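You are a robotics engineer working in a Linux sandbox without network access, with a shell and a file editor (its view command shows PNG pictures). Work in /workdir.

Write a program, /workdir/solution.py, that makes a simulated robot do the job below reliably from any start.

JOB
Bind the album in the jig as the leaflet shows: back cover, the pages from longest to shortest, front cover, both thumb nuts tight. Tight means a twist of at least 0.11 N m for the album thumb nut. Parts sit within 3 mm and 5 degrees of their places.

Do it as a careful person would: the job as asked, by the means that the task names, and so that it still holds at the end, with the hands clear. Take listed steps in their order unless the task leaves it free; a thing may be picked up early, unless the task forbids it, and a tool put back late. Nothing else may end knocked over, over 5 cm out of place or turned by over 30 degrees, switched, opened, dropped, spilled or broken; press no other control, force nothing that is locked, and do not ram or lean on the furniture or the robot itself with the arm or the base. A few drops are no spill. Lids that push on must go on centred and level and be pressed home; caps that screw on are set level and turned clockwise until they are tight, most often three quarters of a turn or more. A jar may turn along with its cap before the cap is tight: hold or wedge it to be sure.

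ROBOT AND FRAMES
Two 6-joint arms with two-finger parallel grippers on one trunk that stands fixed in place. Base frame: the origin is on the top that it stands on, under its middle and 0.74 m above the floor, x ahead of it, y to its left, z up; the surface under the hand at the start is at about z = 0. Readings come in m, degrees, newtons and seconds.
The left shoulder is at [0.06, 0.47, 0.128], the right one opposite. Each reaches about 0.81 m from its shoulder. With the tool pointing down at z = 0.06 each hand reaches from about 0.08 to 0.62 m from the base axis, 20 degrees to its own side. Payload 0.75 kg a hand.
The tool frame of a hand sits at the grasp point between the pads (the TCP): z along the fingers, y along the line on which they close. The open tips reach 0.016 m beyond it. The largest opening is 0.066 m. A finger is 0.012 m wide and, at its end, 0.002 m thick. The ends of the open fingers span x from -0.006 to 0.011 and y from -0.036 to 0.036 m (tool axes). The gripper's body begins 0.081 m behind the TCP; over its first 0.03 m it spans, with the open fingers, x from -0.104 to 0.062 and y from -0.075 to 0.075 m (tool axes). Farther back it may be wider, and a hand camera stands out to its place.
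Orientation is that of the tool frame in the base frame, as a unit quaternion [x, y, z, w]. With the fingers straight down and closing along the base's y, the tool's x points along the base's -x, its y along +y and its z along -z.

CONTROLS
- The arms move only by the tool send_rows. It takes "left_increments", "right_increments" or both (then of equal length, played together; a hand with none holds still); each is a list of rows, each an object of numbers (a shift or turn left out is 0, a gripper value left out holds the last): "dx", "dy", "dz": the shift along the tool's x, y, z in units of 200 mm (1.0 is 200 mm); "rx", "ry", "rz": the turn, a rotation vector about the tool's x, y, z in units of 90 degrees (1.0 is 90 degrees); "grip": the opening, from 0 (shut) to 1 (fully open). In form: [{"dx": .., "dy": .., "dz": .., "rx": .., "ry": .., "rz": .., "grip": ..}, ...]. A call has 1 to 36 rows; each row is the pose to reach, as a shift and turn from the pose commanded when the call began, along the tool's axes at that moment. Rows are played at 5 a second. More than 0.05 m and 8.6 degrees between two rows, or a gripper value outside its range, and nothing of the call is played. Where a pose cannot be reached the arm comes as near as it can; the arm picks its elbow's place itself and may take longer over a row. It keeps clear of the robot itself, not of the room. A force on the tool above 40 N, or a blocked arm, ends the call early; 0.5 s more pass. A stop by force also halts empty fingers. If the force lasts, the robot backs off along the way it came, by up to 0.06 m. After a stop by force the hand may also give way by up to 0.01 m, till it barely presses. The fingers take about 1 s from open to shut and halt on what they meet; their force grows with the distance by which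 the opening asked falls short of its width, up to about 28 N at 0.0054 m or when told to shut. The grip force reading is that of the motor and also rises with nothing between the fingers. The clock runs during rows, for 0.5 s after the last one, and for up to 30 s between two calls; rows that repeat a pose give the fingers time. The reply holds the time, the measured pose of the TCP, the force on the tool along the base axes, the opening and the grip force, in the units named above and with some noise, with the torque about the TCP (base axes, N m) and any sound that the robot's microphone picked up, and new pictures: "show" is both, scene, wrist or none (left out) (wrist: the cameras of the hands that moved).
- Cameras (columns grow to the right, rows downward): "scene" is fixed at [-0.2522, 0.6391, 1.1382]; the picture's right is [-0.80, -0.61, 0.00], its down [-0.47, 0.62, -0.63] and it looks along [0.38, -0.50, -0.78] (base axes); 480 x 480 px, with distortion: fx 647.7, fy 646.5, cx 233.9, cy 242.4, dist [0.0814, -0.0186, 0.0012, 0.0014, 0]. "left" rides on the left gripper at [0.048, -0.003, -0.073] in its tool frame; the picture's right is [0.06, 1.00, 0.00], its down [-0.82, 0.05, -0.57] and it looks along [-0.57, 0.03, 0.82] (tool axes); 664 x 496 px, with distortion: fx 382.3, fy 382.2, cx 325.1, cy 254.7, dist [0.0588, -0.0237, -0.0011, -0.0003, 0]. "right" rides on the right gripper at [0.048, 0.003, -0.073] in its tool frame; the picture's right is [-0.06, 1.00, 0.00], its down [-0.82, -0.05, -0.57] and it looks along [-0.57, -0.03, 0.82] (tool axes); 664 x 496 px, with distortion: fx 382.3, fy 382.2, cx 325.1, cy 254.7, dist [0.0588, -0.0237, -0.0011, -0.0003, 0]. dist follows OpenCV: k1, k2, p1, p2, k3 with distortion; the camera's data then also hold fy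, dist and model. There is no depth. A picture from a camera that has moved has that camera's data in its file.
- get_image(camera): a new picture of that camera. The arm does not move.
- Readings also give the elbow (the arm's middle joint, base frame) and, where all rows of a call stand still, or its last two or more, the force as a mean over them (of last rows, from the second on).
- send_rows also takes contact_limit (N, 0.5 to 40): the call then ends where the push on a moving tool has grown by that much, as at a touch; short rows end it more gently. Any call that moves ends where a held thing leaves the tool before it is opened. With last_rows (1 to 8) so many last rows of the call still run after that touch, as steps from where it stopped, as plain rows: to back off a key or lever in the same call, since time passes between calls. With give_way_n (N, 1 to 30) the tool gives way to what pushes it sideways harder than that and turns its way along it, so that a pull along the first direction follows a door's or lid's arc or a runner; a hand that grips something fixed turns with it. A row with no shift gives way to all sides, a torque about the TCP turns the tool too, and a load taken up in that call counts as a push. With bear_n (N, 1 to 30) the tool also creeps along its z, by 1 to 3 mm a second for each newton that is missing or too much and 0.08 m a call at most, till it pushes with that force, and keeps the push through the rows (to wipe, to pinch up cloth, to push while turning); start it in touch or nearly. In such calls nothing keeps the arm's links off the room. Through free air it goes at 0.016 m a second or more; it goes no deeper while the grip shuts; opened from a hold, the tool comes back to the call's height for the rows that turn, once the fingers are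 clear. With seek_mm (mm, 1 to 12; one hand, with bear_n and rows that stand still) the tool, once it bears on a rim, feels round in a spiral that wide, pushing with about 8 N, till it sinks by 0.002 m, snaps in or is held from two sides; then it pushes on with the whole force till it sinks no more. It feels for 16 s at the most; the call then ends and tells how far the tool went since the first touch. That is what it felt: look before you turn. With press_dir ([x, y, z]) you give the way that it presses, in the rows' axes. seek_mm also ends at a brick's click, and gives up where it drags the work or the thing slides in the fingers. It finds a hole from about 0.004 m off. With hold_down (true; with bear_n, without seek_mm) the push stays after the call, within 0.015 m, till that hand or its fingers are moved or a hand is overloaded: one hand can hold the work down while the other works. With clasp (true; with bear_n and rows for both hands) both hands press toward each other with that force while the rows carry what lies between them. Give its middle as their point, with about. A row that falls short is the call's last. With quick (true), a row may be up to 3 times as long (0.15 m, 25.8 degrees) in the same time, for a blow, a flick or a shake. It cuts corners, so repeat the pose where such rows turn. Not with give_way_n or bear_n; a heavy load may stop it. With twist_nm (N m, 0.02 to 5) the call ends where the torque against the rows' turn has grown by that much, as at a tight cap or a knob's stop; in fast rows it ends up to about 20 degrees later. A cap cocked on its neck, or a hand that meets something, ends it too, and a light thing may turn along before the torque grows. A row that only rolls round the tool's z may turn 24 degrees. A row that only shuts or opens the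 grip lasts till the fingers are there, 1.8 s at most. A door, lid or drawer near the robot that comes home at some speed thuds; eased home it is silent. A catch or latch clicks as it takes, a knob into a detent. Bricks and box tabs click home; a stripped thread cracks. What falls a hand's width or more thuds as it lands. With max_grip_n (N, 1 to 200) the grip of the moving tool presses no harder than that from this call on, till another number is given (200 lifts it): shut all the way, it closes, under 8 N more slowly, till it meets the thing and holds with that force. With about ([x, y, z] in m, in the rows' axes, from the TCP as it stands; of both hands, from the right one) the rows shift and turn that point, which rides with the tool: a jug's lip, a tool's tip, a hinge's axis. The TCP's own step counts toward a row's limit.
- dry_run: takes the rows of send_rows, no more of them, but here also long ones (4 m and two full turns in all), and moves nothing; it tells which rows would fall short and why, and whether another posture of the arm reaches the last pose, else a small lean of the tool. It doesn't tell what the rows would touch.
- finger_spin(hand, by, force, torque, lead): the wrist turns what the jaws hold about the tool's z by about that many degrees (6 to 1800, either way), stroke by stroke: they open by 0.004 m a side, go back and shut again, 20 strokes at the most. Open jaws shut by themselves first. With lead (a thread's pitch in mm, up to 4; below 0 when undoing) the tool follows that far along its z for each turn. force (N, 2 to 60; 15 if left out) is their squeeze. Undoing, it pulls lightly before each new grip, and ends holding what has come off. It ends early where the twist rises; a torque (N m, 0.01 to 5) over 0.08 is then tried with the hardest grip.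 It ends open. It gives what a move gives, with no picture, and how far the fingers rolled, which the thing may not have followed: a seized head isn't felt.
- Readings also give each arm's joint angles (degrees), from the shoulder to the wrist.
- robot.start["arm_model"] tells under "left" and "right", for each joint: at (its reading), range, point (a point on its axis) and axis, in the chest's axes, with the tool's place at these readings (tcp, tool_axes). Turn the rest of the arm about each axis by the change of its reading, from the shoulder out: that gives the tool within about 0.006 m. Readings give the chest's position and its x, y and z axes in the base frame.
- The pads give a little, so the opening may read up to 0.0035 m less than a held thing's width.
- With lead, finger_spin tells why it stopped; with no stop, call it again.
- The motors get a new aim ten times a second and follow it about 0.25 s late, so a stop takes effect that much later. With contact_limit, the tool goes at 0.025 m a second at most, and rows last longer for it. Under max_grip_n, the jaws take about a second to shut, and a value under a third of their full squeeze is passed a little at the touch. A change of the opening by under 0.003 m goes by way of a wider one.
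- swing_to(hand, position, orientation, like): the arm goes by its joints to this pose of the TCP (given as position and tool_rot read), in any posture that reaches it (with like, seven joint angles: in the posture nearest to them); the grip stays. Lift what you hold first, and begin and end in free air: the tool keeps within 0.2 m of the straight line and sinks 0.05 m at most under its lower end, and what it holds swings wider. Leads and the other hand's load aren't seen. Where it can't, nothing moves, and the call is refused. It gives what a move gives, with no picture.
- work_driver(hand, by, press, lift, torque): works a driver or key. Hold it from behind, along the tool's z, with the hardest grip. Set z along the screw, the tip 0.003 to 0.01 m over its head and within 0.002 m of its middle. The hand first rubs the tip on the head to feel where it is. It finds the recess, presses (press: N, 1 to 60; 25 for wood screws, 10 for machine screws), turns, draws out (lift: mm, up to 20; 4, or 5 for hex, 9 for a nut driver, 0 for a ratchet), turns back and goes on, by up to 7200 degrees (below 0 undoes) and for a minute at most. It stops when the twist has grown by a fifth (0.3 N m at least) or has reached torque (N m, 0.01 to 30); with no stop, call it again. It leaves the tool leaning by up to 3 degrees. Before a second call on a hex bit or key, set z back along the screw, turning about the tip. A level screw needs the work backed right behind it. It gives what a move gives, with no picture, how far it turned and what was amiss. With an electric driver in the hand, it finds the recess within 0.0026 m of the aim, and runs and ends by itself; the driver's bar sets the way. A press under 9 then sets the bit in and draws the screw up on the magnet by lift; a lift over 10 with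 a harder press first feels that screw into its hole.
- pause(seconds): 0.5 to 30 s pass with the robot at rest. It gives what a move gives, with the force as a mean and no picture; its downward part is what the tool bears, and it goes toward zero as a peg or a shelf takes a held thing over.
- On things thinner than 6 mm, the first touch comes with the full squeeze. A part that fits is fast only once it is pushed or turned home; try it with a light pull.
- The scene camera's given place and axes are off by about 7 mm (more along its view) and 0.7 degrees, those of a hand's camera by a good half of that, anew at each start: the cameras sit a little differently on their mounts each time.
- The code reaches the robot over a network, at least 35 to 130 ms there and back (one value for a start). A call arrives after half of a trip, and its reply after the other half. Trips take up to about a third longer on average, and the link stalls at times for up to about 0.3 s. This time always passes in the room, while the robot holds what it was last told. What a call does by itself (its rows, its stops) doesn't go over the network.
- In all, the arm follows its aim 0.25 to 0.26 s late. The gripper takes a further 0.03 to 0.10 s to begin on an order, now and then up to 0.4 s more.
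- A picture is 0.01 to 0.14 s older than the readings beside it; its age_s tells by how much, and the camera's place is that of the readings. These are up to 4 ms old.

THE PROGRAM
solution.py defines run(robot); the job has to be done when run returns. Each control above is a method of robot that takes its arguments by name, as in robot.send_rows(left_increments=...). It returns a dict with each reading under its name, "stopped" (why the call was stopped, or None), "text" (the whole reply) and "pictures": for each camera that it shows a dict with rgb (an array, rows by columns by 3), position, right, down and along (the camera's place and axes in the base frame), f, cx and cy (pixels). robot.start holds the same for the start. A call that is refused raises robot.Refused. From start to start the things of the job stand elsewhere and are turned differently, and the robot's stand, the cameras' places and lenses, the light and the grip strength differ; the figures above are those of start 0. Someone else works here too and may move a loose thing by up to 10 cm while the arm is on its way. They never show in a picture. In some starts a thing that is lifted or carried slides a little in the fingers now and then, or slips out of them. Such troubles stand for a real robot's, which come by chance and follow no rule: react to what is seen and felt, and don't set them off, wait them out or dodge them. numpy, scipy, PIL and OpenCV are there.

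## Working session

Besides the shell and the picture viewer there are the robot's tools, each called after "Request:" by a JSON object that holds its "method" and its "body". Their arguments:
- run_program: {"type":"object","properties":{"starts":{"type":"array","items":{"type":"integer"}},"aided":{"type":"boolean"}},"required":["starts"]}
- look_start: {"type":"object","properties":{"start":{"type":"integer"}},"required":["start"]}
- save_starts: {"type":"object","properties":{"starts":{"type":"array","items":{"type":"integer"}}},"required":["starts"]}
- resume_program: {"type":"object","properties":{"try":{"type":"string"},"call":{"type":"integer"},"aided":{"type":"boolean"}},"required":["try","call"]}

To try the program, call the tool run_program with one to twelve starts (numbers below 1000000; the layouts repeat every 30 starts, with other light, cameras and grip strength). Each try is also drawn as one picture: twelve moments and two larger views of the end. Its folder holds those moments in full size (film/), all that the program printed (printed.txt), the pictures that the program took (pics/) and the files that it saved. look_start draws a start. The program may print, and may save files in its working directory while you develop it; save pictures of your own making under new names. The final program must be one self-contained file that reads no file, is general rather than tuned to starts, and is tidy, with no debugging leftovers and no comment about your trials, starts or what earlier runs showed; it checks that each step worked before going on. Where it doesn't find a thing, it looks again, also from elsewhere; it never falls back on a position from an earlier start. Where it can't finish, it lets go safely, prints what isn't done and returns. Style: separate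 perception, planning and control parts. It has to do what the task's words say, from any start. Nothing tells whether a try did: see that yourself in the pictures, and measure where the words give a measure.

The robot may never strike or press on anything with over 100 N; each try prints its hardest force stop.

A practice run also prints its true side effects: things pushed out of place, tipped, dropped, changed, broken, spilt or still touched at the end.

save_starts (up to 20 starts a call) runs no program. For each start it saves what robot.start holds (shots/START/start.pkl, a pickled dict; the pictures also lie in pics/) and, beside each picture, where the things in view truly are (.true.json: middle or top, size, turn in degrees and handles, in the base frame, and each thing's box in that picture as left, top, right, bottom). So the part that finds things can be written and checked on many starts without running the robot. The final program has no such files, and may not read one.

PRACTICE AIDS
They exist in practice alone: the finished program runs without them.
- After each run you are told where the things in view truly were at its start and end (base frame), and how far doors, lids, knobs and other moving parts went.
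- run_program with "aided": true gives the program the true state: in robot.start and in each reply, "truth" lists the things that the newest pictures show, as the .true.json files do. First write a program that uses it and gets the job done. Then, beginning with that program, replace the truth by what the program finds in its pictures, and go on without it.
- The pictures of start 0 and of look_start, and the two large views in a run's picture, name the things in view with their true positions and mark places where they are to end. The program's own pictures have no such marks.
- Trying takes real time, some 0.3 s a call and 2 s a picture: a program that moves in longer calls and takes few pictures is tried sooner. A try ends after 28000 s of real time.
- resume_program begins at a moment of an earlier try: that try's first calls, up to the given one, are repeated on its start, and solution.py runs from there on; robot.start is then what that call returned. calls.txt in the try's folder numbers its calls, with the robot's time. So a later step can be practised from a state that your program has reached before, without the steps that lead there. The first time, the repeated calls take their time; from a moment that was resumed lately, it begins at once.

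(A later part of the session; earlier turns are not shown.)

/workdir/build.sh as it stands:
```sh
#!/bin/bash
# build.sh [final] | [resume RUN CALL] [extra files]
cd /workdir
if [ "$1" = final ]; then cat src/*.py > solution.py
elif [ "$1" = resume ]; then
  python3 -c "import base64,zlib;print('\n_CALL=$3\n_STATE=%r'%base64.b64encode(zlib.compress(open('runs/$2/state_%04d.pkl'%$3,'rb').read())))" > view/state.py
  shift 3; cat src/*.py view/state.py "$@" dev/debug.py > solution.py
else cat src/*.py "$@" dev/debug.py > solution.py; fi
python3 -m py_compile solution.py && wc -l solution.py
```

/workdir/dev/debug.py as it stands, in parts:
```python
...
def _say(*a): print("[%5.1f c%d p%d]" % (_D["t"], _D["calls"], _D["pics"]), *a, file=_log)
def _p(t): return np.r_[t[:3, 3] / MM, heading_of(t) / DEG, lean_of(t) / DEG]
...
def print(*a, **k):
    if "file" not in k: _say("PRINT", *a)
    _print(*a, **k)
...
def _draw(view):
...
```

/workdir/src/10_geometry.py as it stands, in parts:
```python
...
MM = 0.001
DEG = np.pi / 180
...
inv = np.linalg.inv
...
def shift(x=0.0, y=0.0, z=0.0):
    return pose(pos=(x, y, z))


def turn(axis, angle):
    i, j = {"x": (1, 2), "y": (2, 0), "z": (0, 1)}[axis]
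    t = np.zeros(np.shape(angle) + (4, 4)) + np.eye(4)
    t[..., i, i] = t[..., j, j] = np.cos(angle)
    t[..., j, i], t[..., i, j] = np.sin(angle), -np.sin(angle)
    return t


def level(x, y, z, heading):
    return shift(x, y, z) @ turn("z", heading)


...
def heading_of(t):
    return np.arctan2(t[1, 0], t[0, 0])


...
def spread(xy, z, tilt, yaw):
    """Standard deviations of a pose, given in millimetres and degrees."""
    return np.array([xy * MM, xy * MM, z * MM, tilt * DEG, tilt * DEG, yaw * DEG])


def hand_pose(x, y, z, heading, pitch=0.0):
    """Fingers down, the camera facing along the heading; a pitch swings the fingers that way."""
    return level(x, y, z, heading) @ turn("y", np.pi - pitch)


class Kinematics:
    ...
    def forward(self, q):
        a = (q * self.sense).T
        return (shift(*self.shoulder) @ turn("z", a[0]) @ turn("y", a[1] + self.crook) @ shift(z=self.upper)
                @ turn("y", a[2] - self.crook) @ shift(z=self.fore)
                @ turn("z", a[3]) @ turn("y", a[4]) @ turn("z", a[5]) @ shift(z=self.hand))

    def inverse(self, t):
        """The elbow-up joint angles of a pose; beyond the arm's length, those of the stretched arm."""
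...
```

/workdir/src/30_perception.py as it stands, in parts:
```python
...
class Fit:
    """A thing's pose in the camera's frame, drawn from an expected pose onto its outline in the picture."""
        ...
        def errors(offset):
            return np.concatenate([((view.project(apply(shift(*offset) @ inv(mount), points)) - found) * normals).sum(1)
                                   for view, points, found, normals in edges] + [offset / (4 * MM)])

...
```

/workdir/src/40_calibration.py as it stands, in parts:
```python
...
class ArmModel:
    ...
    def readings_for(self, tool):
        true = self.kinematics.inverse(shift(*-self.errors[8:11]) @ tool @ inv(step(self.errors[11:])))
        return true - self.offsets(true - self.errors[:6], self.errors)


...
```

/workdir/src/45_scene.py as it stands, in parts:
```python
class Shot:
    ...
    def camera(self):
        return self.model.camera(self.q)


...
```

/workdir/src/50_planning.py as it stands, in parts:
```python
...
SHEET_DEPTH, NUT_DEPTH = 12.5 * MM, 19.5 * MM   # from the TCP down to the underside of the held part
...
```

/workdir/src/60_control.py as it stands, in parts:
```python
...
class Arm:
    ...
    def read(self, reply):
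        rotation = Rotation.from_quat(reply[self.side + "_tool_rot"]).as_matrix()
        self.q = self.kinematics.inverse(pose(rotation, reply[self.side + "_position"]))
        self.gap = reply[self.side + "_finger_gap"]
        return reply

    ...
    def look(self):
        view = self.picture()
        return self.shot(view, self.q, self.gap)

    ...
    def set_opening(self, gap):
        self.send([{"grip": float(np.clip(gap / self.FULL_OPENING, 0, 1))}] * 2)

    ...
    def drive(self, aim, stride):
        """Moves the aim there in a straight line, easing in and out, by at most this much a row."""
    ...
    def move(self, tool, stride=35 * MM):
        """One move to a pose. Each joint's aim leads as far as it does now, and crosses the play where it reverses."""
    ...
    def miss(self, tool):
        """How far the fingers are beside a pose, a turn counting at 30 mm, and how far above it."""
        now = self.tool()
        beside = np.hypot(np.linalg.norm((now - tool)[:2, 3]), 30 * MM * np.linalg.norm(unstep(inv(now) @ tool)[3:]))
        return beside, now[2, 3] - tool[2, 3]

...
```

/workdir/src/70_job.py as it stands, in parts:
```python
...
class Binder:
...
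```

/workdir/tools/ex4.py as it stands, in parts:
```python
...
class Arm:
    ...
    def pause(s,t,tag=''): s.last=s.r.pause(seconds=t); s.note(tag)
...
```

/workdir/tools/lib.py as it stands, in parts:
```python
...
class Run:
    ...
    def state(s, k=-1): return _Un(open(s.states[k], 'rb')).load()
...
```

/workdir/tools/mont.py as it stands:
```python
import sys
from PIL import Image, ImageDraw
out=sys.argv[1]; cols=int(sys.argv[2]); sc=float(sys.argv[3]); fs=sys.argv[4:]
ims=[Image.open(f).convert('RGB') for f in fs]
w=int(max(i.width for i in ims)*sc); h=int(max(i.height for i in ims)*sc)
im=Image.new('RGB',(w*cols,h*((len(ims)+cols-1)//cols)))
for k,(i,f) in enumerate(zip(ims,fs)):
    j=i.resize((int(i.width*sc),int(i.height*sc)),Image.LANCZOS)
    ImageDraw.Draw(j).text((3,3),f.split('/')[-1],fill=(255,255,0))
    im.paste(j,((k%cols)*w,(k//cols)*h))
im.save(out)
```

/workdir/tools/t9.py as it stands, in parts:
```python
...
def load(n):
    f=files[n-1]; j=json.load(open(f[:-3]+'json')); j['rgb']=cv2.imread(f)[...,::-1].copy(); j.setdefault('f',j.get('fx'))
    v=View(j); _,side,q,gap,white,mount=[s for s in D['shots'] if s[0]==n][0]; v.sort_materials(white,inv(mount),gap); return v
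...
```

View /workdir/view/m.png

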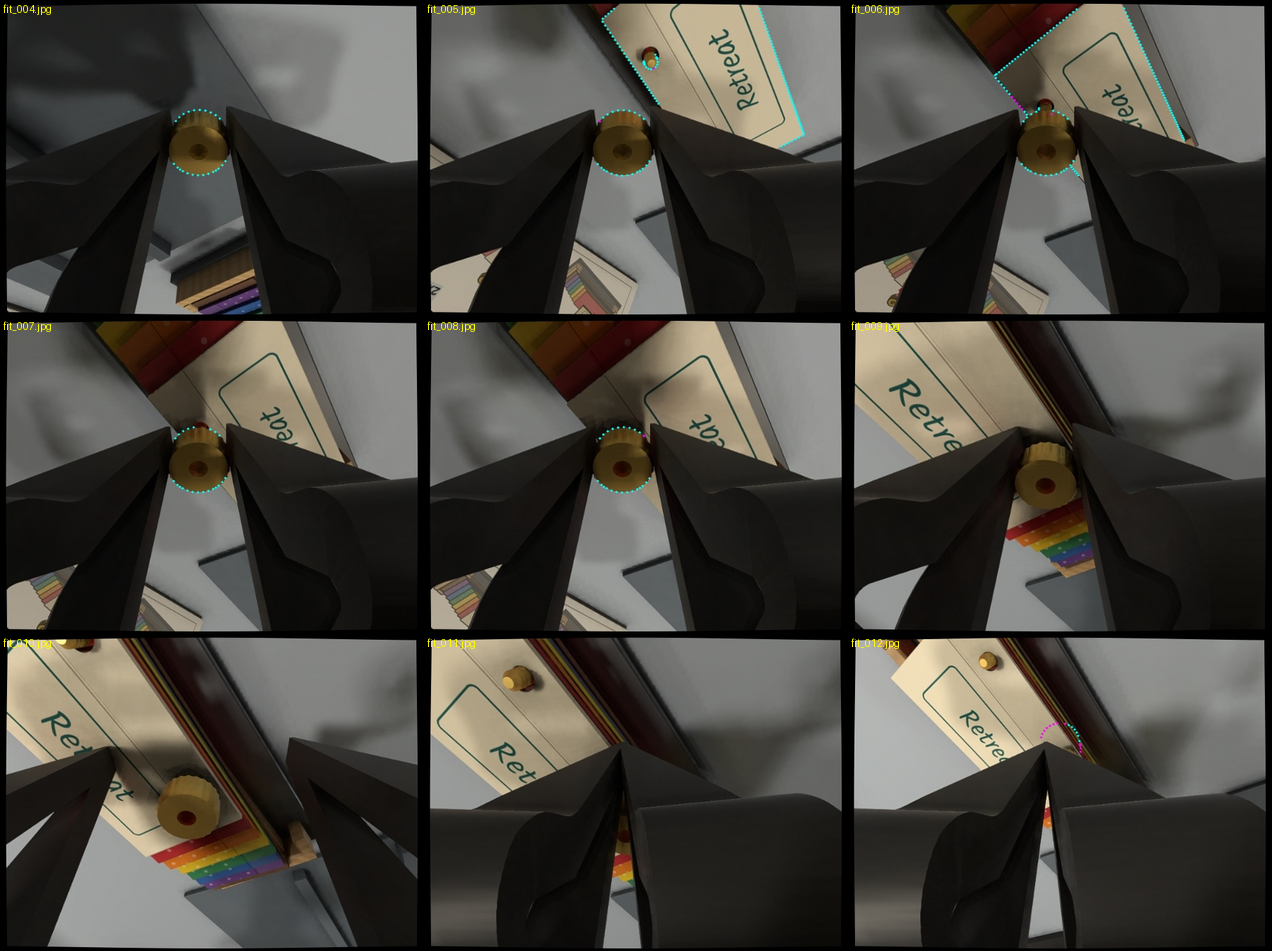

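```bash
cd /workdir && python3 - <<'EOF'
exec(open('/workdir/tools/lib.py').read())
r=Run('018'); print(r.states); b=r.state(); a=b.arms['right']; print(a.q/DEG,a.aim/DEG,a.kinematics.limits/DEG,a.kinematics.sense, a.model.errors[11:14]/MM)
EOF
cat > dev/nut_test2.py <<'EOF'


def _tz(arm):
    r = _D["last"]; z = arm.kinematics.forward(arm.q)[:3, 2]
    return float(np.dot(r[arm.side + "_torque"], z))
def _roll(arm, angle, dz=0.0, per=24, **k):
    n = int(np.ceil(abs(angle) / per))
    rows = [{"rz": angle * (i + 1) / n / 90, "dz": dz * (i + 1) / n / 0.2} for i in range(n)]
    rows += rows[-1:] * 2
    aim = arm.kinematics.inverse(arm.kinematics.forward(arm.aim) @ shift(z=dz) @ turn("z", angle * DEG))
    r = arm.read(arm.robot.send_rows(**{arm.side + "_increments": rows}, **k))
    arm.aim = arm.q.copy() if r["stopped"] else aim
    _say("roll", angle, "q6 %.2f lag %.2f" % (arm.q[5] / DEG, (arm.aim - arm.q)[5] / DEG), "tz %.3f" % _tz(arm), _p(arm.tool()), "F", r[arm.side + "_ft_force"], "gap", arm.gap)
    return r
def _nutlook(arm, scene, nut, at):
    shot = arm.look()
    fit = Fit(shot.view, nut, inv(shot.camera()) @ at, spread(3, 3, 2, 2), [], (20, 12, 6, 3, 2))
    f2 = Fit(shot.view, scene.album, inv(shot.camera()) @ scene.album.pose, spread(3, 2, 1, 2), [(nut, fit.at)])
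    _draw(shot.view)
    _say("nut", "%.2f %d" % (fit.share, fit.count), _p(shot.camera() @ fit.at), "in hand", (arm.model.mount @ fit.at)[:3, 3] / MM, "cover %.2f" % f2.share, _p(shot.camera() @ f2.at), "rel", (inv(f2.at) @ fit.at)[:3, 3] / MM)
    return shot.camera() @ fit.at
def _fasten(self, nut):
    scene = self.scene; arm = self.arms["right"]; nut = scene.held
    at = _nutlook(arm, scene, nut, arm.tool() @ scene.held_at)
    for i in range(4): _roll(arm, 40)
    for k in range(7):
        arm.set_opening(32 * MM)
        at = _nutlook(arm, scene, nut, at)
        _roll(arm, -arm.q[5] / DEG - 100)
        at = _nutlook(arm, scene, nut, at)
        tool = arm.tool()
        goal = level(*at[:3, 3], heading_of(tool) + np.pi) @ hand_pose(0, 0, NUT_DEPTH, 0)
        if k % 2 == 0: arm.move(goal)
        arm.set_opening(0)
        for i in range(4):
            r = _roll(arm, 60, twist_nm=0.12)
            if r["stopped"]: break
    arm.set_opening(32 * MM)
    at = _nutlook(arm, scene, nut, at)
    raise SystemExit
Binder.fasten = _fasten
def _patch(b): b.holder = None
EOF
./build.sh resume 018_start19 478 dev/nut_test2.py
```

```text
['/workdir/runs/018_start19/state_0438.pkl', '/workdir/runs/018_start19/state_0478.pkl']
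[57.52 25.27 85.18  0.89 70.4  -2.53] [57.71 25.46 85.52  1.73 70.02 -2.81] [[-175. -104.    2. -175. -105. -175.]
 [ 175.   70.  178.  175.  126.  175.]] [1. 1. 1. 1. 1. 1.] [-0.49  0.09 -1.36]
1511 solution.py
```

Request:
{"method": "resume_program", "body": {"try": "018_start19", "call": 478}}

```text
start 19: the program ran to its end; ended at 795 s after 90 calls; force stops 0; side effects: none; picture: runs/019_start19/film.png
truly, at the start (base frame, m): binding jig middle [0.285, -0.08, 0.013], turned -90.0 degrees; album back cover middle [0.31, 0.097, 0.034], turned -6.0 degrees; album page middle [0.324, -0.398, 0.018], turned -4.0 degrees; album page middle [0.334, -0.246, 0.018], turned -4.0 degrees; album page middle [0.335, 0.323, 0.018], turned -6.0 degrees; album page middle [0.319, -0.473, 0.018], turned -4.0 degrees; album page middle [0.329, -0.322, 0.018], turned -4.0 degrees; album page middle [0.318, 0.172, 0.018], turned -6.0 degrees; album front cover middle [0.326, 0.248, 0.018], turned -6.0 degrees; album thumb nut middle [0.193, 0.148, 0.013], turned -96.0 degrees; album thumb nut middle [0.21, -0.276, 0.013], turned -94.0 degrees; second album board middle [0.302, -0.358, 0.008], turned -94.0 degrees; album leaflet middle [0.567, -0.065, 0.133], turned -87.0 degrees; first album board middle [0.297, 0.213, 0.008], turned -96.0 degrees
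truly, at the end (base frame, m): binding jig middle [0.285, -0.08, 0.013], turned -90.0 degrees; album back cover middle [0.284, -0.081, 0.04], turned -90.0 degrees; album page middle [0.284, -0.077, 0.029], turned -90.0 degrees; album page middle [0.284, -0.073, 0.031], turned -90.0 degrees; album page middle [0.285, -0.068, 0.034], turned -90.0 degrees; album page middle [0.285, -0.062, 0.037], turned -90.0 degrees; album page middle [0.284, -0.057, 0.04], turned -90.0 degrees; album page middle [0.285, -0.052, 0.043], turned -91.0 degrees; album front cover middle [0.285, -0.047, 0.046], turned -91.0 degrees; album thumb nut middle [0.193, 0.148, 0.013], turned -96.0 degrees; album thumb nut middle [0.303, -0.077, 0.056], turned -127.0 degrees; album leaflet middle [0.567, -0.065, 0.133], turned -87.0 degrees; second album board middle [0.301, -0.357, 0.008], turned -94.0 degrees; first album board middle [0.297, 0.213, 0.008], turned -96.0 degrees
Traceback (most recent call last):
  File "solution.py", line 1507, in run
    try: _run(_Robot(robot))
         ~~~~^^^^^^^^^^^^^^^
  File "solution.py", line 1504, in _run
    b.bind()
    ~~~~~~^^
  File "solution.py", line 1347, in bind
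    self.fasten(part) if part.is_round else self.stack(part)
    ~~~~~~~~~~~^^^^^^
  File "solution.py", line 1426, in new
    r = old(self, *a, **k)
  File "solution.py", line 1405, in _fasten
    raise SystemExit
SystemExit
```

```bash
cd /workdir/runs/019_start19 && cut -c1-230 log.txt | grep -v opening | head -90; cd /workdir; python3 tools/mont.py view/m.png 3 0.64 $(ls runs/019_start19/fit_0*.jpg | sed -n '1,5p;8,9p;15,16p')
```

```text
[  0.0 c478 p0] STEP first thumb nut
[674.1 c480 p1] nut 1.00 26 [308.86 -74.08  52.78  57.98   2.03] in hand [-2.13 -0.24 18.69] cover 0.96 [288.43 -45.72  44.41 -89.97   0.26] rel [28.38 20.38  8.44]
[675.6 c481 p1] roll 40 q6 37.18 lag 0.01 tz -0.158 [ 307.5   -74.79   71.26 -161.58    0.33] F [-1.4, -1.4, 7.7] gap 0.0206
[677.0 c482 p1] roll 40 q6 76.73 lag 0.46 tz -0.151 [307.45 -74.13  71.17 158.82   0.74] F [-1.2, -2.9, 5.5] gap 0.0205
[678.3 c483 p1] roll 40 q6 117.07 lag 0.12 tz -0.132 [307.87 -73.73  71.17 118.53   0.98] F [-1.3, -3.3, 5.1] gap 0.0205
[679.7 c484 p1] roll 40 q6 156.81 lag 0.38 tz -0.131 [308.85 -73.84  70.98  78.78   1.11] F [-0.5, -2.9, 5.0] gap 0.0205
[682.7 c487 p2] nut 0.85 66 [307.69 -75.4   53.48  57.93   1.17] in hand [-1.92 -0.69 17.58] cover 0.88 [288.13 -46.09  44.41 -89.85   0.33] rel [29.39 19.52  8.89]
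[686.0 c488 p2] roll -256.8883077240239 q6 -98.82 lag -0.88 tz 0.108 [306.   -75.2   66.54 -25.63   0.81] F [-0.7, -1.9, 2.1] gap 0.0327
[687.1 c490 p3] nut 0.96 100 [307.63 -75.51  53.26  57.91   0.26] in hand [ 1.78 -0.36 13.26] cover 0.94 [288.37 -46.36  44.73 -90.02   0.07] rel [29.15 19.27  8.5 ]
[688.3 c491 p3]   move r to [307.63 -75.51  72.76 -25.63   0.  ] err [-1.34 -2.38 -2.84 -0.2  -0.29 -0.25] F [2.3, 2.3, -3.6]
[691.2 c493 p3] roll 60 q6 -39.22 lag 0.34 tz -0.130 [307.3  -74.73  72.16 -84.67   0.5 ] F [3.4, 5.1, 0.5] gap 0.0206
[692.7 c494 p3] roll 60 q6 21.18 lag -0.06 tz -0.108 [ 307.38  -75.24   72.35 -145.      0.56] F [1.9, 2.5, -0.8] gap 0.0206
[694.3 c495 p3] roll 60 q6 81.10 lag 0.02 tz -0.159 [307.71 -75.02  72.46 155.09   0.32] F [2.5, 4.2, -0.6] gap 0.0206
[695.8 c496 p3] roll 60 q6 141.47 lag -0.35 tz -0.120 [307.25 -74.87  73.07  94.92   0.08] F [2.4, 2.5, -0.9] gap 0.0206
[698.0 c499 p4] nut 0.82 74 [307.87 -74.68  52.86  57.92   2.26] in hand [ 0.58  0.71 20.5 ] cover 0.94 [288.16 -44.96  44.09 -89.36   0.12] rel [29.94 19.35  8.81]
[701.5 c500 p4] roll -241.42515496224917 q6 -99.90 lag -0.40 tz 0.020 [306.35 -74.59  74.07 -23.87   0.61] F [3.0, 5.3, -1.6] gap 0.0324
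[702.5 c502 p5] nut 0.88 87 [307.81 -74.81  52.68  57.97   0.21] in hand [ 1.21 -0.35 21.49] cover 0.95 [288.72 -45.09  44.9  -89.52   0.08] rel [29.89 18.84  7.81]
[705.9 c504 p5] roll 60 q6 -40.51 lag 0.20 tz -0.101 [306.68 -74.63  74.37 -83.29   0.6 ] F [2.0, 1.6, 0.1] gap 0.0207
[707.4 c505 p5] roll 60 q6 19.62 lag 0.07 tz -0.119 [ 307.56  -74.64   74.47 -143.44    0.48] F [2.6, 3.0, 0.2] gap 0.0207
[709.0 c506 p5] roll 60 q6 79.70 lag -0.00 tz -0.100 [308.11 -74.92  74.48 156.49   0.21] F [3.5, 5.8, 0.3] gap 0.0207
[710.5 c507 p5] roll 60 q6 139.82 lag -0.13 tz -0.079 [307.28 -76.17  74.46  96.39   0.22] F [0.1, -1.2, -0.3] gap 0.0207
[712.7 c510 p6] nut 0.82 74 [307.5  -75.33  52.2   57.97   1.64] in hand [-0.23 -0.18 22.38] cover 0.99 [287.81 -45.77  44.15 -89.35   0.08] rel [29.78 19.34  8.1 ]
[716.0 c511 p6] roll -240.04376704518126 q6 -99.86 lag -0.49 tz 0.091 [306.85 -74.9   75.17 -23.99   0.61] F [3.0, 7.2, -0.9] gap 0.0327
[717.1 c513 p7] nut 0.92 97 [307.03 -75.26  52.04  57.95   0.36] in hand [ 0.19  0.59 23.13] cover 0.94 [287.91 -45.67  45.06 -89.43   0.1 ] rel [29.78 18.82  7.03]
[718.2 c514 p7]   move r to [307.03 -75.26  71.54 -23.99   0.  ] err [-1.16 -1.71 -1.72 -0.37 -0.02 -0.  ] F [-2.8, -4.5, 0.3]
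[722.1 c516 p7] roll 60 q6 -40.46 lag 0.12 tz -0.092 [306.8  -75.02  69.83 -83.45   0.38] F [-2.1, -4.4, 0.3] gap 0.0202
[723.6 c517 p7] roll 60 q6 19.53 lag 0.12 tz -0.133 [ 306.98  -75.03   69.82 -143.44    0.75] F [-2.4, -3.4, 0.5] gap 0.0202
[725.2 c518 p7] roll 60 q6 79.33 lag 0.32 tz -0.212 [307.13 -75.3   69.83 156.82   0.94] F [-3.2, -5.2, 0.5] gap 0.0202
[726.7 c519 p7] roll 60 q6 139.41 lag 0.24 tz -0.120 [307.09 -75.47  69.64  96.71   0.79] F [-2.8, -5.0, 0.6] gap 0.0202
[729.3 c522 p8] nut 0.83 77 [307.33 -75.91  51.72  57.93   2.55] in hand [ 0.53  1.27 18.08] cover 0.94 [287.55 -46.06  44.38 -89.4    0.02] rel [30.05 19.46  7.35]
[732.5 c523 p8] roll -239.38247730204867 q6 -99.08 lag -0.66 tz 0.101 [307.17 -75.47  68.93 -24.79   0.24] F [-0.9, 0.2, 0.1] gap 0.0325
[733.5 c525 p9] nut 0.95 106 [307.29 -75.71  51.15  57.96   0.46] in hand [ 0.15  0.   17.68] cover 0.95 [288.12 -46.06  44.72 -89.37   0.11] rel [29.85 18.84  6.49]
[737.9 c527 p9] roll 60 q6 -40.05 lag 0.32 tz -0.119 [307.01 -75.32  68.62 -83.93   0.53] F [-0.3, -1.3, 2.0] gap 0.0204
[739.4 c528 p9] roll 60 q6 20.15 lag 0.12 tz -0.094 [ 306.79  -75.03   68.91 -144.02    1.06] F [-2.7, -4.5, -0.3] gap 0.0204
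[741.0 c529 p9] roll 60 q6 79.99 lag 0.28 tz -0.094 [307.13 -75.    68.92 156.13   1.08] F [-0.3, 0.0, 1.3] gap 0.0204
[742.5 c530 p9] roll 60 q6 140.04 lag 0.22 tz -0.113 [307.19 -75.17  68.63  96.07   0.91] F [0.0, -0.2, 1.0] gap 0.0204
[744.7 c533 p10] nut 0.82 75 [307.24 -75.41  51.01  57.98   1.4 ] in hand [ 1.02  0.7  17.6 ] cover 0.96 [287.54 -45.87  44.64 -89.3    0.13] rel [29.76 19.34  6.45]
[748.1 c534 p10] roll -240.3095224730914 q6 -99.07 lag -0.97 tz 0.109 [306.67 -75.37  68.02 -24.79   0.37] F [0.4, 0.5, 1.2] gap 0.0322
[749.2 c536 p11] nut 0.93 104 [307.37 -75.5   50.62  58.01   0.41] in hand [ 0.7  -0.28 17.4 ] cover 0.94 [288.26 -45.87  45.07 -89.45   0.11] rel [29.81 18.81  5.61]
[750.6 c537 p11]   move r to [307.37 -75.5   70.12 -24.57   0.  ] err [ 0.71 -1.28 -1.1  -0.37 -0.01  0.  ] F [2.5, 4.2, -3.0]
[754.5 c539 p11] roll 60 q6 -40.20 lag 0.16 tz -0.121 [307.62 -76.53  70.71 -83.93   0.63] F [-2.3, 0.0, 0.3] gap 0.0205
[756.0 c540 p11] roll 60 q6 19.73 lag 0.23 tz -0.153 [ 306.89  -75.73   70.61 -143.66    0.9 ] F [3.6, 7.5, 1.2] gap 0.0205
[757.6 c541 p11] roll 60 q6 79.60 lag 0.36 tz -0.141 [306.53 -74.51  70.74 156.48   0.68] F [1.9, 3.7, 0.2] gap 0.0205
[759.1 c542 p11] roll 60 q6 139.67 lag 0.28 tz -0.123 [306.99 -74.18  71.55  96.39   0.69] F [-0.2, 1.7, -0.1] gap 0.0205
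[761.3 c545 p12] nut 0.83 74 [307.28 -75.48  49.96  57.99   1.06] in hand [ 1.17 -1.63 22.  ] cover 0.99 [287.86 -45.8   44.58 -89.52   0.11] rel [29.85 19.18  5.37]
[764.5 c546 p12] roll -239.68783234074635 q6 -99.08 lag -0.65 tz 0.109 [309.29 -77.1   72.34 -25.27   0.1 ] F [-0.7, -0.4, -1.6] gap 0.0323
[765.5 c548 p13] nut 0.93 104 [307.19 -75.48  49.92  57.93   0.39] in hand [-2.68 -0.79 22.61] cover 0.97 [288.28 -45.89  45.06 -89.58   0.1 ] rel [29.73 18.68  4.88]
[769.5 c550 p13] roll 60 q6 -39.63 lag -0.10 tz -0.080 [308.73 -77.14  73.01 -84.67   0.63] F [-2.1, -2.6, 0.6] gap 0.0203
[771.1 c551 p13] roll 60 q6 20.04 lag 0.23 tz -0.070 [ 306.09  -75.74   73.11 -144.03    0.88] F [1.3, 4.9, -0.7] gap 0.0203
[772.8 c552 p13] roll 60 q6 80.20 lag 0.07 tz -0.132 [305.72 -73.81  73.44 156.01   0.68] F [-3.8, -3.7, -0.3] gap 0.0203
[774.3 c553 p13] roll 60 q6 140.24 lag 0.03 tz -0.102 [307.48 -72.79  74.77  95.81   0.59] F [1.6, 5.2, 0.1] gap 0.0203
[776.9 c556 p14] nut 0.85 75 [307.8  -75.71  49.52  58.06   1.79] in hand [-3.03 -0.11 25.25] cover 0.96 [288.49 -46.12  44.55 -89.5    0.22] rel [29.76 19.03  5.03]
[780.4 c557 p14] roll -240.30884795239942 q6 -99.00 lag -1.04 tz 0.119 [310.27 -76.89  74.64 -25.15   0.28] F [3.0, 4.0, -0.7] gap 0.0323
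[781.4 c559 p15] nut 0.89 100 [307.88 -75.6   49.3   58.02   0.43] in hand [-2.88 -0.27 25.44] cover 0.95 [288.83 -46.05  45.04 -89.61   0.14] rel [29.69 18.83  4.26]
[782.6 c560 p15]   move r to [307.88 -75.6   68.8  -25.15   0.  ] err [-2.31 -0.56 -2.89 -0.59  0.04 -0.7 ] F [0.7, 1.3, 2.7]
[786.1 c562 p15] roll 60 q6 -39.57 lag -0.12 tz -0.153 [306.6  -74.31  65.63 -84.18   0.44] F [0.9, 1.1, 4.8] gap 0.0206
[788.1 c563 p15] roll 60 q6 20.40 lag -0.09 tz -0.175 [ 307.58  -74.62   65.53 -144.16    0.79] F [3.5, 1.5, 5.0] gap 0.0206
[790.4 c564 p15] roll 60 q6 80.19 lag 0.12 tz -0.150 [307.92 -75.8   65.43 156.02   0.9 ] F [4.3, 6.7, 6.7] gap 0.0206
[792.4 c565 p15] roll 60 q6 140.17 lag 0.14 tz -0.121 [307.18 -76.36  65.43  95.98   0.66] F [4.4, 5.7, 5.7] gap 0.0206
[795.4 c568 p16] nut 0.87 76 [307.25 -75.49  48.56  58.08   0.81] in hand [ 1.69  0.85 16.93] cover 0.95 [288.59 -45.93  44.36 -90.76   0.02] rel [29.3  19.05  4.21]
[795.4 c568 p16] Traceback (most recent call last):
  File "solution.py", line 1507, in run
    try: _run(_Robot(robot))
         ~~~~^^^^^^^^^^^^^^^
  File "solution.py", line 1504, in _run
    b.bind()
    ~~~~~~^^
  File "solution.py", line 1347, in bind
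    self.fasten(part) if part.is_round else self.stack(part)
    ~~~~~~~~~~~^^^^^^
  File "solution.py", line 1426, in new
    r = old(self, *a, **k)
  File "solution.py", line 1405, in _fasten
    raise SystemExit
SystemExit

[795.4 c568 p16] cal left [ 1.04  0.39 -0.11 -3.66 -0.89 -3.62  0.07 -0.1 ] [-0.03 -1.21  1.78 -0.39 -0.   -0.2 ] [-0.16  0.29  0.04] mount [ 49.38  -1.81 -69.42] white [  0.02  -0.01 182.33]
[795.4 c568 p16] cal right [-0.    0.26 -0.17 -0.21 -0.75  1.78 -0.14 -0.03] [ 0.03  1.21  0.43 -0.49  0.09 -1.36] [0.39 0.   0.02] mount [ 43.68   5.99 -66.51] white [ -0.    -0.01 151.67]
[795.4 c568 p16] cpu 3.8409721259999996
```

View /workdir/view/m.png

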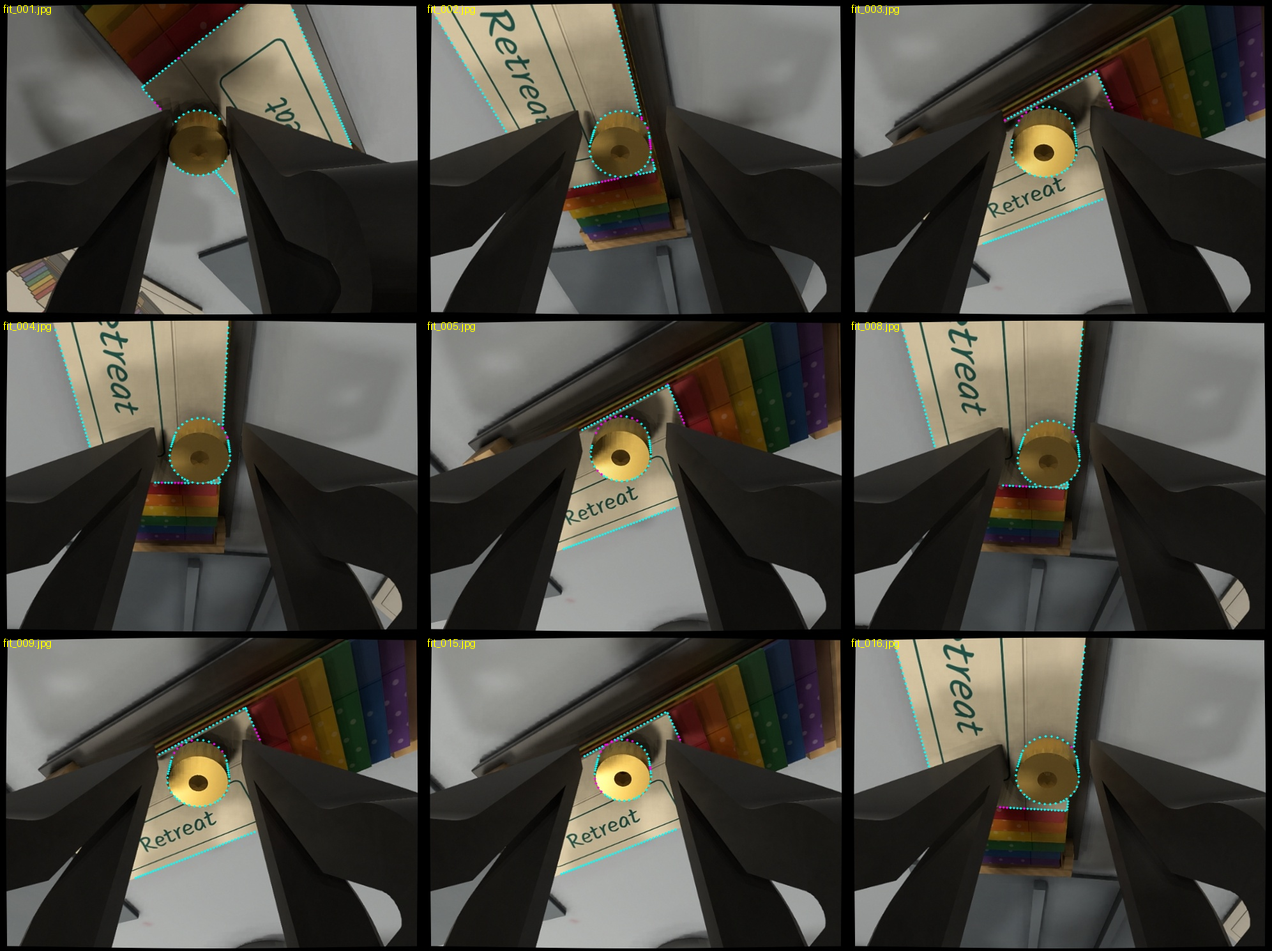

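```bash
cd /workdir && cat > dev/nut_test3.py <<'EOF'


def _fasten(self, nut):
    scene = self.scene; arm = self.arms["right"]; nut = scene.held
    arm.read(arm.robot.start); arm.aim = arm.q.copy(); arm.aim[5] += 0.2 * DEG
    at = level(0.3073, -0.0755, 0.0486, 0)
    _roll(arm, -arm.q[5] / DEG - 150)
    at = _nutlook(arm, scene, nut, at)
    arm.set_opening(0)
    done = False
    for k in range(2):
        for i in range(20):
            r = _roll(arm, 15)
            if _tz(arm) < -0.55 or r["stopped"]: done = True; break
        for i in range(3): arm.read(arm.robot.pause(seconds=0.5)); _say("tz", _tz(arm))
        arm.set_opening(32 * MM)
        _roll(arm, -arm.q[5] / DEG - 150)
        at = _nutlook(arm, scene, nut, at)
        if done: break
        arm.set_opening(0)
    raise SystemExit
Binder.fasten = _fasten
def _patch(b): b.holder = None; _D["calls"] = 568
EOF
./build.sh resume 018_start19 478 dev/nut_test2.py dev/nut_test3.py
```

```text
1534 solution.py
```

Request:
{"method": "resume_program", "body": {"try": "019_start19", "call": 568}}

```text
start 19: the program ran to its end; ended at 863 s after 56 calls; force stops 0; side effects: album nut1 is still touched; picture: runs/020_start19/film.png
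truly, at the start (base frame, m): binding jig middle [0.285, -0.08, 0.013], turned -90.0 degrees; album back cover middle [0.31, 0.097, 0.034], turned -6.0 degrees; album page middle [0.324, -0.398, 0.018], turned -4.0 degrees; album page middle [0.334, -0.246, 0.018], turned -4.0 degrees; album page middle [0.335, 0.323, 0.018], turned -6.0 degrees; album page middle [0.319, -0.473, 0.018], turned -4.0 degrees; album page middle [0.329, -0.322, 0.018], turned -4.0 degrees; album page middle [0.318, 0.172, 0.018], turned -6.0 degrees; album front cover middle [0.326, 0.248, 0.018], turned -6.0 degrees; album thumb nut middle [0.193, 0.148, 0.013], turned -96.0 degrees; album thumb nut middle [0.21, -0.276, 0.013], turned -94.0 degrees; second album board middle [0.302, -0.358, 0.008], turned -94.0 degrees; album leaflet middle [0.567, -0.065, 0.133], turned -87.0 degrees; first album board middle [0.297, 0.213, 0.008], turned -96.0 degrees
truly, at the end (base frame, m): binding jig middle [0.301, -0.059, 0.013], turned -80.0 degrees; album back cover middle [0.3, -0.059, 0.04], turned -80.0 degrees; album page middle [0.299, -0.056, 0.029], turned -80.0 degrees; album page middle [0.298, -0.051, 0.032], turned -80.0 degrees; album page middle [0.298, -0.046, 0.035], turned -79.0 degrees; album page middle [0.297, -0.04, 0.038], turned -80.0 degrees; album page middle [0.295, -0.035, 0.041], turned -80.0 degrees; album page middle [0.294, -0.03, 0.044], turned -80.0 degrees; album front cover middle [0.294, -0.026, 0.047], turned -80.0 degrees; album thumb nut middle [0.193, 0.148, 0.013], turned -96.0 degrees; album thumb nut middle [0.317, -0.052, 0.056], turned -150.0 degrees; album leaflet middle [0.567, -0.065, 0.133], turned -87.0 degrees; second album board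 middle [0.301, -0.357, 0.008], turned -94.0 degrees; first album board middle [0.297, 0.213, 0.008], turned -96.0 degrees
Traceback (most recent call last):
  File "solution.py", line 1530, in run
    try: _run(_Robot(robot))
         ~~~~^^^^^^^^^^^^^^^
  File "solution.py", line 1527, in _run
    b.bind()
    ~~~~~~^^
  File "solution.py", line 1347, in bind
    self.fasten(part) if part.is_round else self.stack(part)
    ~~~~~~~~~~~^^^^^^
  File "solution.py", line 1449, in new
    r = old(self, *a, **k)
  File "solution.py", line 1428, in _fasten
    raise SystemExit
SystemExit
```

```bash
cd /workdir/runs/020_start19 && cut -c1-230 log.txt | grep -v -E "opening|File|~~|\^\^" | head -60; cd /workdir; python3 tools/mont.py view/m.png 3 0.64 $(ls runs/020_start19/fit_0*.jpg) $(ls runs/020_start19/film/* | tail -2)
```

```text
[  0.0 c568 p0] STEP first thumb nut
[799.1 c569 p0] roll -290.61910984701984 q6 -149.60 lag -0.20 tz 0.142 [311.96 -78.8   65.74  25.24   0.21] F [1.5, 0.1, 4.5] gap 0.0323
[800.2 c571 p1] nut 0.80 39 [306.61 -75.85  48.34   0.01   1.08] in hand [-3.54 -4.99 17.39] cover 0.95 [287.39 -46.54  45.24 -89.78   0.25] rel [29.37 19.1   3.25]
[802.7 c573 p1] roll 15 q6 -135.44 lag 0.64 tz -0.122 [306.99 -75.47  65.53  11.6    0.26] F [1.9, 1.9, 4.7] gap 0.0204
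[803.9 c574 p1] roll 15 q6 -120.41 lag 0.61 tz -0.143 [306.85 -75.45  65.53  -3.44   0.19] F [2.2, 2.2, 4.9] gap 0.0204
[805.0 c575 p1] roll 15 q6 -105.37 lag 0.57 tz -0.153 [306.86 -75.42  65.53 -18.52   0.17] F [1.5, 2.2, 5.3] gap 0.0204
[806.1 c576 p1] roll 15 q6 -90.55 lag 0.75 tz -0.172 [306.79 -75.3   65.43 -33.3    0.14] F [2.2, 2.1, 6.7] gap 0.0204
[807.3 c577 p1] roll 15 q6 -75.25 lag 0.45 tz -0.112 [306.76 -75.29  65.43 -48.65   0.17] F [3.9, 3.7, 6.1] gap 0.0204
[808.4 c578 p1] roll 15 q6 -60.21 lag 0.41 tz -0.123 [306.84 -75.19  65.43 -63.63   0.36] F [2.3, 2.7, 5.8] gap 0.0204
[809.6 c579 p1] roll 15 q6 -45.48 lag 0.68 tz -0.092 [306.86 -75.13  65.33 -78.4    0.36] F [3.9, 4.8, 6.8] gap 0.0204
[810.7 c580 p1] roll 15 q6 -30.60 lag 0.80 tz -0.121 [307.18 -75.3   65.23 -93.34   0.4 ] F [3.8, 6.0, 7.2] gap 0.0204
[811.9 c581 p1] roll 15 q6 -15.50 lag 0.70 tz -0.181 [ 307.21  -75.3    65.33 -108.39    0.55] F [2.1, 3.4, 4.7] gap 0.0204
[813.0 c582 p1] roll 15 q6 -0.15 lag 0.35 tz -0.129 [ 307.23  -75.33   65.33 -123.67    0.68] F [1.1, 1.8, 3.8] gap 0.0204
[814.1 c583 p1] roll 15 q6 14.53 lag 0.67 tz -0.143 [ 307.35  -75.3    65.32 -138.4     0.72] F [2.1, 3.5, 5.6] gap 0.0204
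[815.3 c584 p1] roll 15 q6 29.62 lag 0.58 tz -0.183 [ 307.34  -75.39   65.33 -153.48    0.74] F [2.7, 2.4, 5.3] gap 0.0204
[816.4 c585 p1] roll 15 q6 44.48 lag 0.72 tz -0.202 [ 307.3   -75.4    65.33 -168.4     0.66] F [4.3, 6.5, 5.9] gap 0.0204
[817.6 c586 p1] roll 15 q6 59.32 lag 0.88 tz -0.161 [307.23 -75.43  65.33 176.79   0.69] F [4.5, 6.3, 5.1] gap 0.0204
[818.7 c587 p1] roll 15 q6 74.42 lag 0.78 tz -0.183 [306.93 -75.65  65.63 161.71   0.73] F [-1.1, -0.7, 3.1] gap 0.0204
[819.9 c588 p1] roll 15 q6 89.41 lag 0.79 tz -0.200 [306.89 -75.57  65.63 146.81   0.75] F [-0.4, -0.2, 1.2] gap 0.0204
[821.0 c589 p1] roll 15 q6 104.56 lag 0.64 tz -0.141 [306.93 -75.49  65.64 131.61   0.58] F [2.9, 4.3, 4.7] gap 0.0204
[822.1 c590 p1] roll 15 q6 119.37 lag 0.83 tz -0.122 [306.94 -75.48  65.64 116.78   0.65] F [-0.1, -1.0, 1.5] gap 0.0204
[823.3 c591 p1] roll 15 q6 134.73 lag 0.47 tz -0.103 [306.72 -75.14  65.54 101.51   0.57] F [0.2, -0.3, 0.9] gap 0.0204
[824.4 c592 p1] roll 15 q6 149.54 lag 0.66 tz -0.111 [306.8  -75.18  65.54  86.66   0.55] F [-0.8, -1.0, 0.5] gap 0.0204
[825.5 c593 p1] tz -0.12102455795088407
[826.5 c594 p1] tz -0.11186703626592745
[827.8 c595 p1] tz -0.11123687752624493
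[832.5 c597 p1] roll -299.91427880009405 q6 -149.35 lag -0.36 tz 0.168 [311.76 -79.09  65.54  24.99   0.21] F [3.2, 1.6, 4.5] gap 0.0322
[833.5 c599 p2] nut 0.77 40 [306.63 -76.05  47.59   0.13   1.63] in hand [-3.32 -4.97 17.94] cover 0.94 [288.97 -46.52  44.48 -90.76   0.66] rel [29.28 18.01  3.41]
[836.0 c601 p2] roll 15 q6 -135.17 lag 0.45 tz -0.121 [306.28 -75.77  65.53  11.38   0.26] F [2.6, 3.3, 4.8] gap 0.0205
[837.1 c602 p2] roll 15 q6 -120.34 lag 0.63 tz -0.161 [305.74 -75.54  65.53  -3.33   0.11] F [0.6, 1.8, 3.7] gap 0.0205
[838.3 c603 p2] roll 15 q6 -105.36 lag 0.64 tz -0.220 [305.54 -75.11  65.53 -18.29   0.15] F [1.0, 0.5, 4.9] gap 0.0205
[839.4 c604 p2] roll 15 q6 -90.49 lag 0.78 tz -0.259 [305.17 -74.39  65.53 -33.16   0.1 ] F [2.6, 4.8, 6.5] gap 0.0203
[840.6 c605 p2] roll 15 q6 -75.66 lag 0.94 tz -0.291 [305.33 -73.48  65.53 -47.88   0.27] F [1.2, 0.7, 4.0] gap 0.0203
[841.7 c606 p2] roll 15 q6 -60.44 lag 0.72 tz -0.251 [305.72 -72.98  65.55 -63.06   0.46] F [-0.2, 1.4, 2.2] gap 0.0206
[842.9 c607 p2] roll 15 q6 -45.70 lag 0.98 tz -0.290 [306.03 -72.92  65.75 -77.82   0.55] F [2.5, 2.2, 2.8] gap 0.0206
[844.0 c608 p2] roll 15 q6 -30.76 lag 1.05 tz -0.257 [306.86 -74.88  65.63 -92.86   0.74] F [2.9, 2.9, 3.5] gap 0.0205
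[845.1 c609 p2] roll 15 q6 -15.80 lag 1.08 tz -0.250 [ 306.21  -77.08   65.39 -107.98    1.07] F [1.1, 0.5, 7.3] gap 0.0202
[846.3 c610 p2] roll 15 q6 -0.86 lag 1.14 tz -0.312 [ 305.74  -77.81   65.18 -122.9     1.38] F [0.6, 0.2, 9.5] gap 0.0197
[847.4 c611 p2] roll 15 q6 14.44 lag 0.85 tz -0.241 [ 303.65  -78.06   65.36 -138.04    1.7 ] F [-1.9, -2.4, 9.6] gap 0.0186
[848.6 c612 p2] roll 15 q6 29.35 lag 0.94 tz -0.280 [ 302.22  -77.14   65.57 -152.66    1.7 ] F [1.1, 1.0, 10.5] gap 0.0188
[849.7 c613 p2] roll 15 q6 44.12 lag 1.17 tz -0.409 [ 301.37  -75.74   65.58 -167.25    1.53] F [-2.5, -3.0, 5.8] gap 0.0188
[850.9 c614 p2] roll 15 q6 59.03 lag 1.26 tz -0.405 [300.51 -74.17  65.39 177.82   1.24] F [-0.5, 1.5, 7.0] gap 0.0187
[852.0 c615 p2] roll 15 q6 74.34 lag 0.95 tz -0.312 [298.51 -72.41  65.4  162.53   1.22] F [-4.3, -2.2, 4.8] gap 0.0167
[853.1 c616 p2] roll 15 q6 89.81 lag 0.47 tz -0.192 [297.15 -68.73  65.43 147.42   0.72] F [-2.8, 1.6, 0.8] gap 0.0136
[854.4 c617 p2] send_rows {} STOPPED stopped in row 3 (right hand): the held thing left the tool; the commanded pose is now the measured one
[854.4 c617 p2]    TEXT ['stopped in row 3 (right hand): the held thing left the tool; the commanded pose is now the measured one']
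[854.4 c617 p2] roll 15 q6 104.93 lag 0.00 tz 0.079 [294.09 -66.64  65.93 132.48   1.04] F [-2.5, -1.5, -0.9] gap 0.0002
[855.4 c618 p2] tz 0.07915381206693563
[856.5 c619 p2] tz 0.07831082507174601
[857.5 c620 p2] tz 0.047936715457629085
[862.0 c622 p2] roll -254.80608023553202 q6 -149.22 lag -0.66 tz 0.341 [323.39 -84.95  68.67  23.72   0.72] F [5.7, -10.0, 2.3] gap 0.0305
[863.0 c624 p3] nut 0.21 9 [305.71 -77.12  45.43   0.13   1.2 ] in hand [-13.14 -14.39  23.24] cover 0.00 [287.88 -46.26  44.68 -90.04   0.02] rel [30.84 17.85  0.74]
[863.0 c624 p3] Traceback (most recent call last):
    try: _run(_Robot(robot))
    b.bind()
    self.fasten(part) if part.is_round else self.stack(part)
    r = old(self, *a, **k)
    raise SystemExit
SystemExit
```

View /workdir/view/m.png

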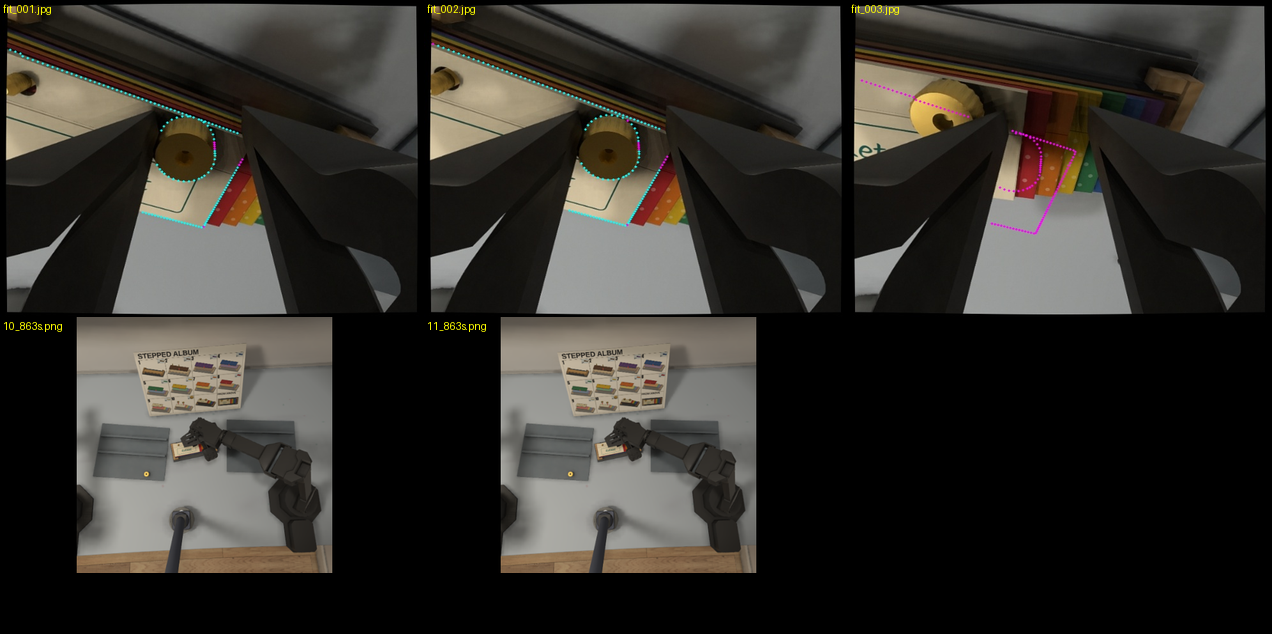

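```bash
cd /workdir && cat > dev/nut_test3.py <<'EOF'


def _truth(arm):
    r = arm.robot.get_image(camera=arm.side)
    return r.get("truth")
def _tzm(arm, n=3):
    v = []
    for i in range(n): arm.read(arm.robot.pause(seconds=0.5)); v.append(_tz(arm))
    return np.mean(v)
def _settle(arm, at):
    tool = arm.tool()
    goal = level(*at[:2, 3], 0.0477, heading_of(tool) + np.pi) @ hand_pose(0, 0, NUT_DEPTH, 0)
    if arm.miss(goal)[0] > 2 * MM: arm.move(goal); arm.move(goal)
    arm.drive(arm.model.readings_for(goal), 10 * MM); arm.way = np.zeros(6)
    _say("settled", (arm.tool() - goal)[:3, 3] / MM, _D["last"][arm.side + "_ft_force"])
def _fasten(self, nut):
    scene = self.scene; arm = self.arms["right"]; nut = scene.held
    arm.read(arm.robot.start); arm.aim = np.array([57.71, 25.46, 85.52, 1.73, 70.02, 0]) * DEG
    # a stop makes the commanded pose the measured one
    arm.aim = _AIM.copy()
    at = level(0.3073, -0.0755, 0.0486, 0)
    _roll(arm, -arm.q[5] / DEG - 135)
    at = _nutlook(arm, scene, nut, at); _settle(arm, at); at = _nutlook(arm, scene, nut, at)
    _say(_truth(arm))
    arm.set_opening(0)
    _roll(arm, 270, twist_nm=0.07)
    _settle(arm, at)
    arm.set_opening(32 * MM)
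    _roll(arm, -arm.q[5] / DEG - 135)
    at = _nutlook(arm, scene, nut, at); _settle(arm, at); at = _nutlook(arm, scene, nut, at)
    arm.set_opening(0)
    for i in range(20):
        r = _roll(arm, 10)
        t = _truth(arm)
        _say("   tz %.3f" % _tzm(arm), [(x["name"], x.get("turn", x)) for x in t if "nut" in x["name"] or "jig" in x["name"] or "back" in x["name"]])
        if r["stopped"] or arm.gap < 0.0192: break
    arm.set_opening(32 * MM)
    at = _nutlook(arm, scene, nut, at)
    raise SystemExit
Binder.fasten = _fasten
def _patch(b): b.holder = None; _D["calls"] = 568
EOF
python3 - <<'EOF'
import pickle,numpy as np,json,glob
D=pickle.load(open('/workdir/runs/019_start19/dbg.pkl','rb')); aim=D['moves'][-1][5].copy(); aim[5]=np.radians(140.31)
open('/workdir/dev/nut_test3.py','a').write('_AIM=np.array(%r)\n'%aim.tolist())
j=json.load(open(glob.glob('/workdir/shots/19/*true.json')[0])); print([x for x in (j if isinstance(j,list) else j['things']) if 'nut' in str(x)][:1])
EOF
```

```text
Traceback (most recent call last):
  File "<stdin>", line 4, in <module>
IndexError: list index out of range
```

```bash
cd /workdir && f=$(find shots/19 -name "*true.json" | head -1); python3 -c "
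import json;j=json.load(open('$f'));print(type(j));print([x for x in (j if isinstance(j,list) else j['things']) if 'nut' in str(x)][:1])"; tail -1 dev/nut_test3.py
```

```text
<class 'dict'>
[{'name': 'album thumb nut', 'centre': [0.193, 0.148, 0.013], 'size': [0.022, 0.022, 0.014], 'yaw': -96.0, 'tilt': 0, 'foot_top_z': [0.006, 0.02], 'box': [126, 289, 136, 300]}]
_AIM=np.array([1.0139976655944853, 0.45327992703352127, 1.4979494841563605, 0.016118829514613568, 1.23125359155655, 2.4488714734732437])
```

```bash
cd /workdir && sed -i 's/x.get("turn", x)/x["yaw"], x["centre"], x["tilt"]/; s/(x\["name"\], x\["yaw"\]/(x["name"][-5:], x["yaw"]/' dev/nut_test3.py && ./build.sh resume 018_start19 478 dev/nut_test2.py dev/nut_test3.py
```

```text
1553 solution.py
```

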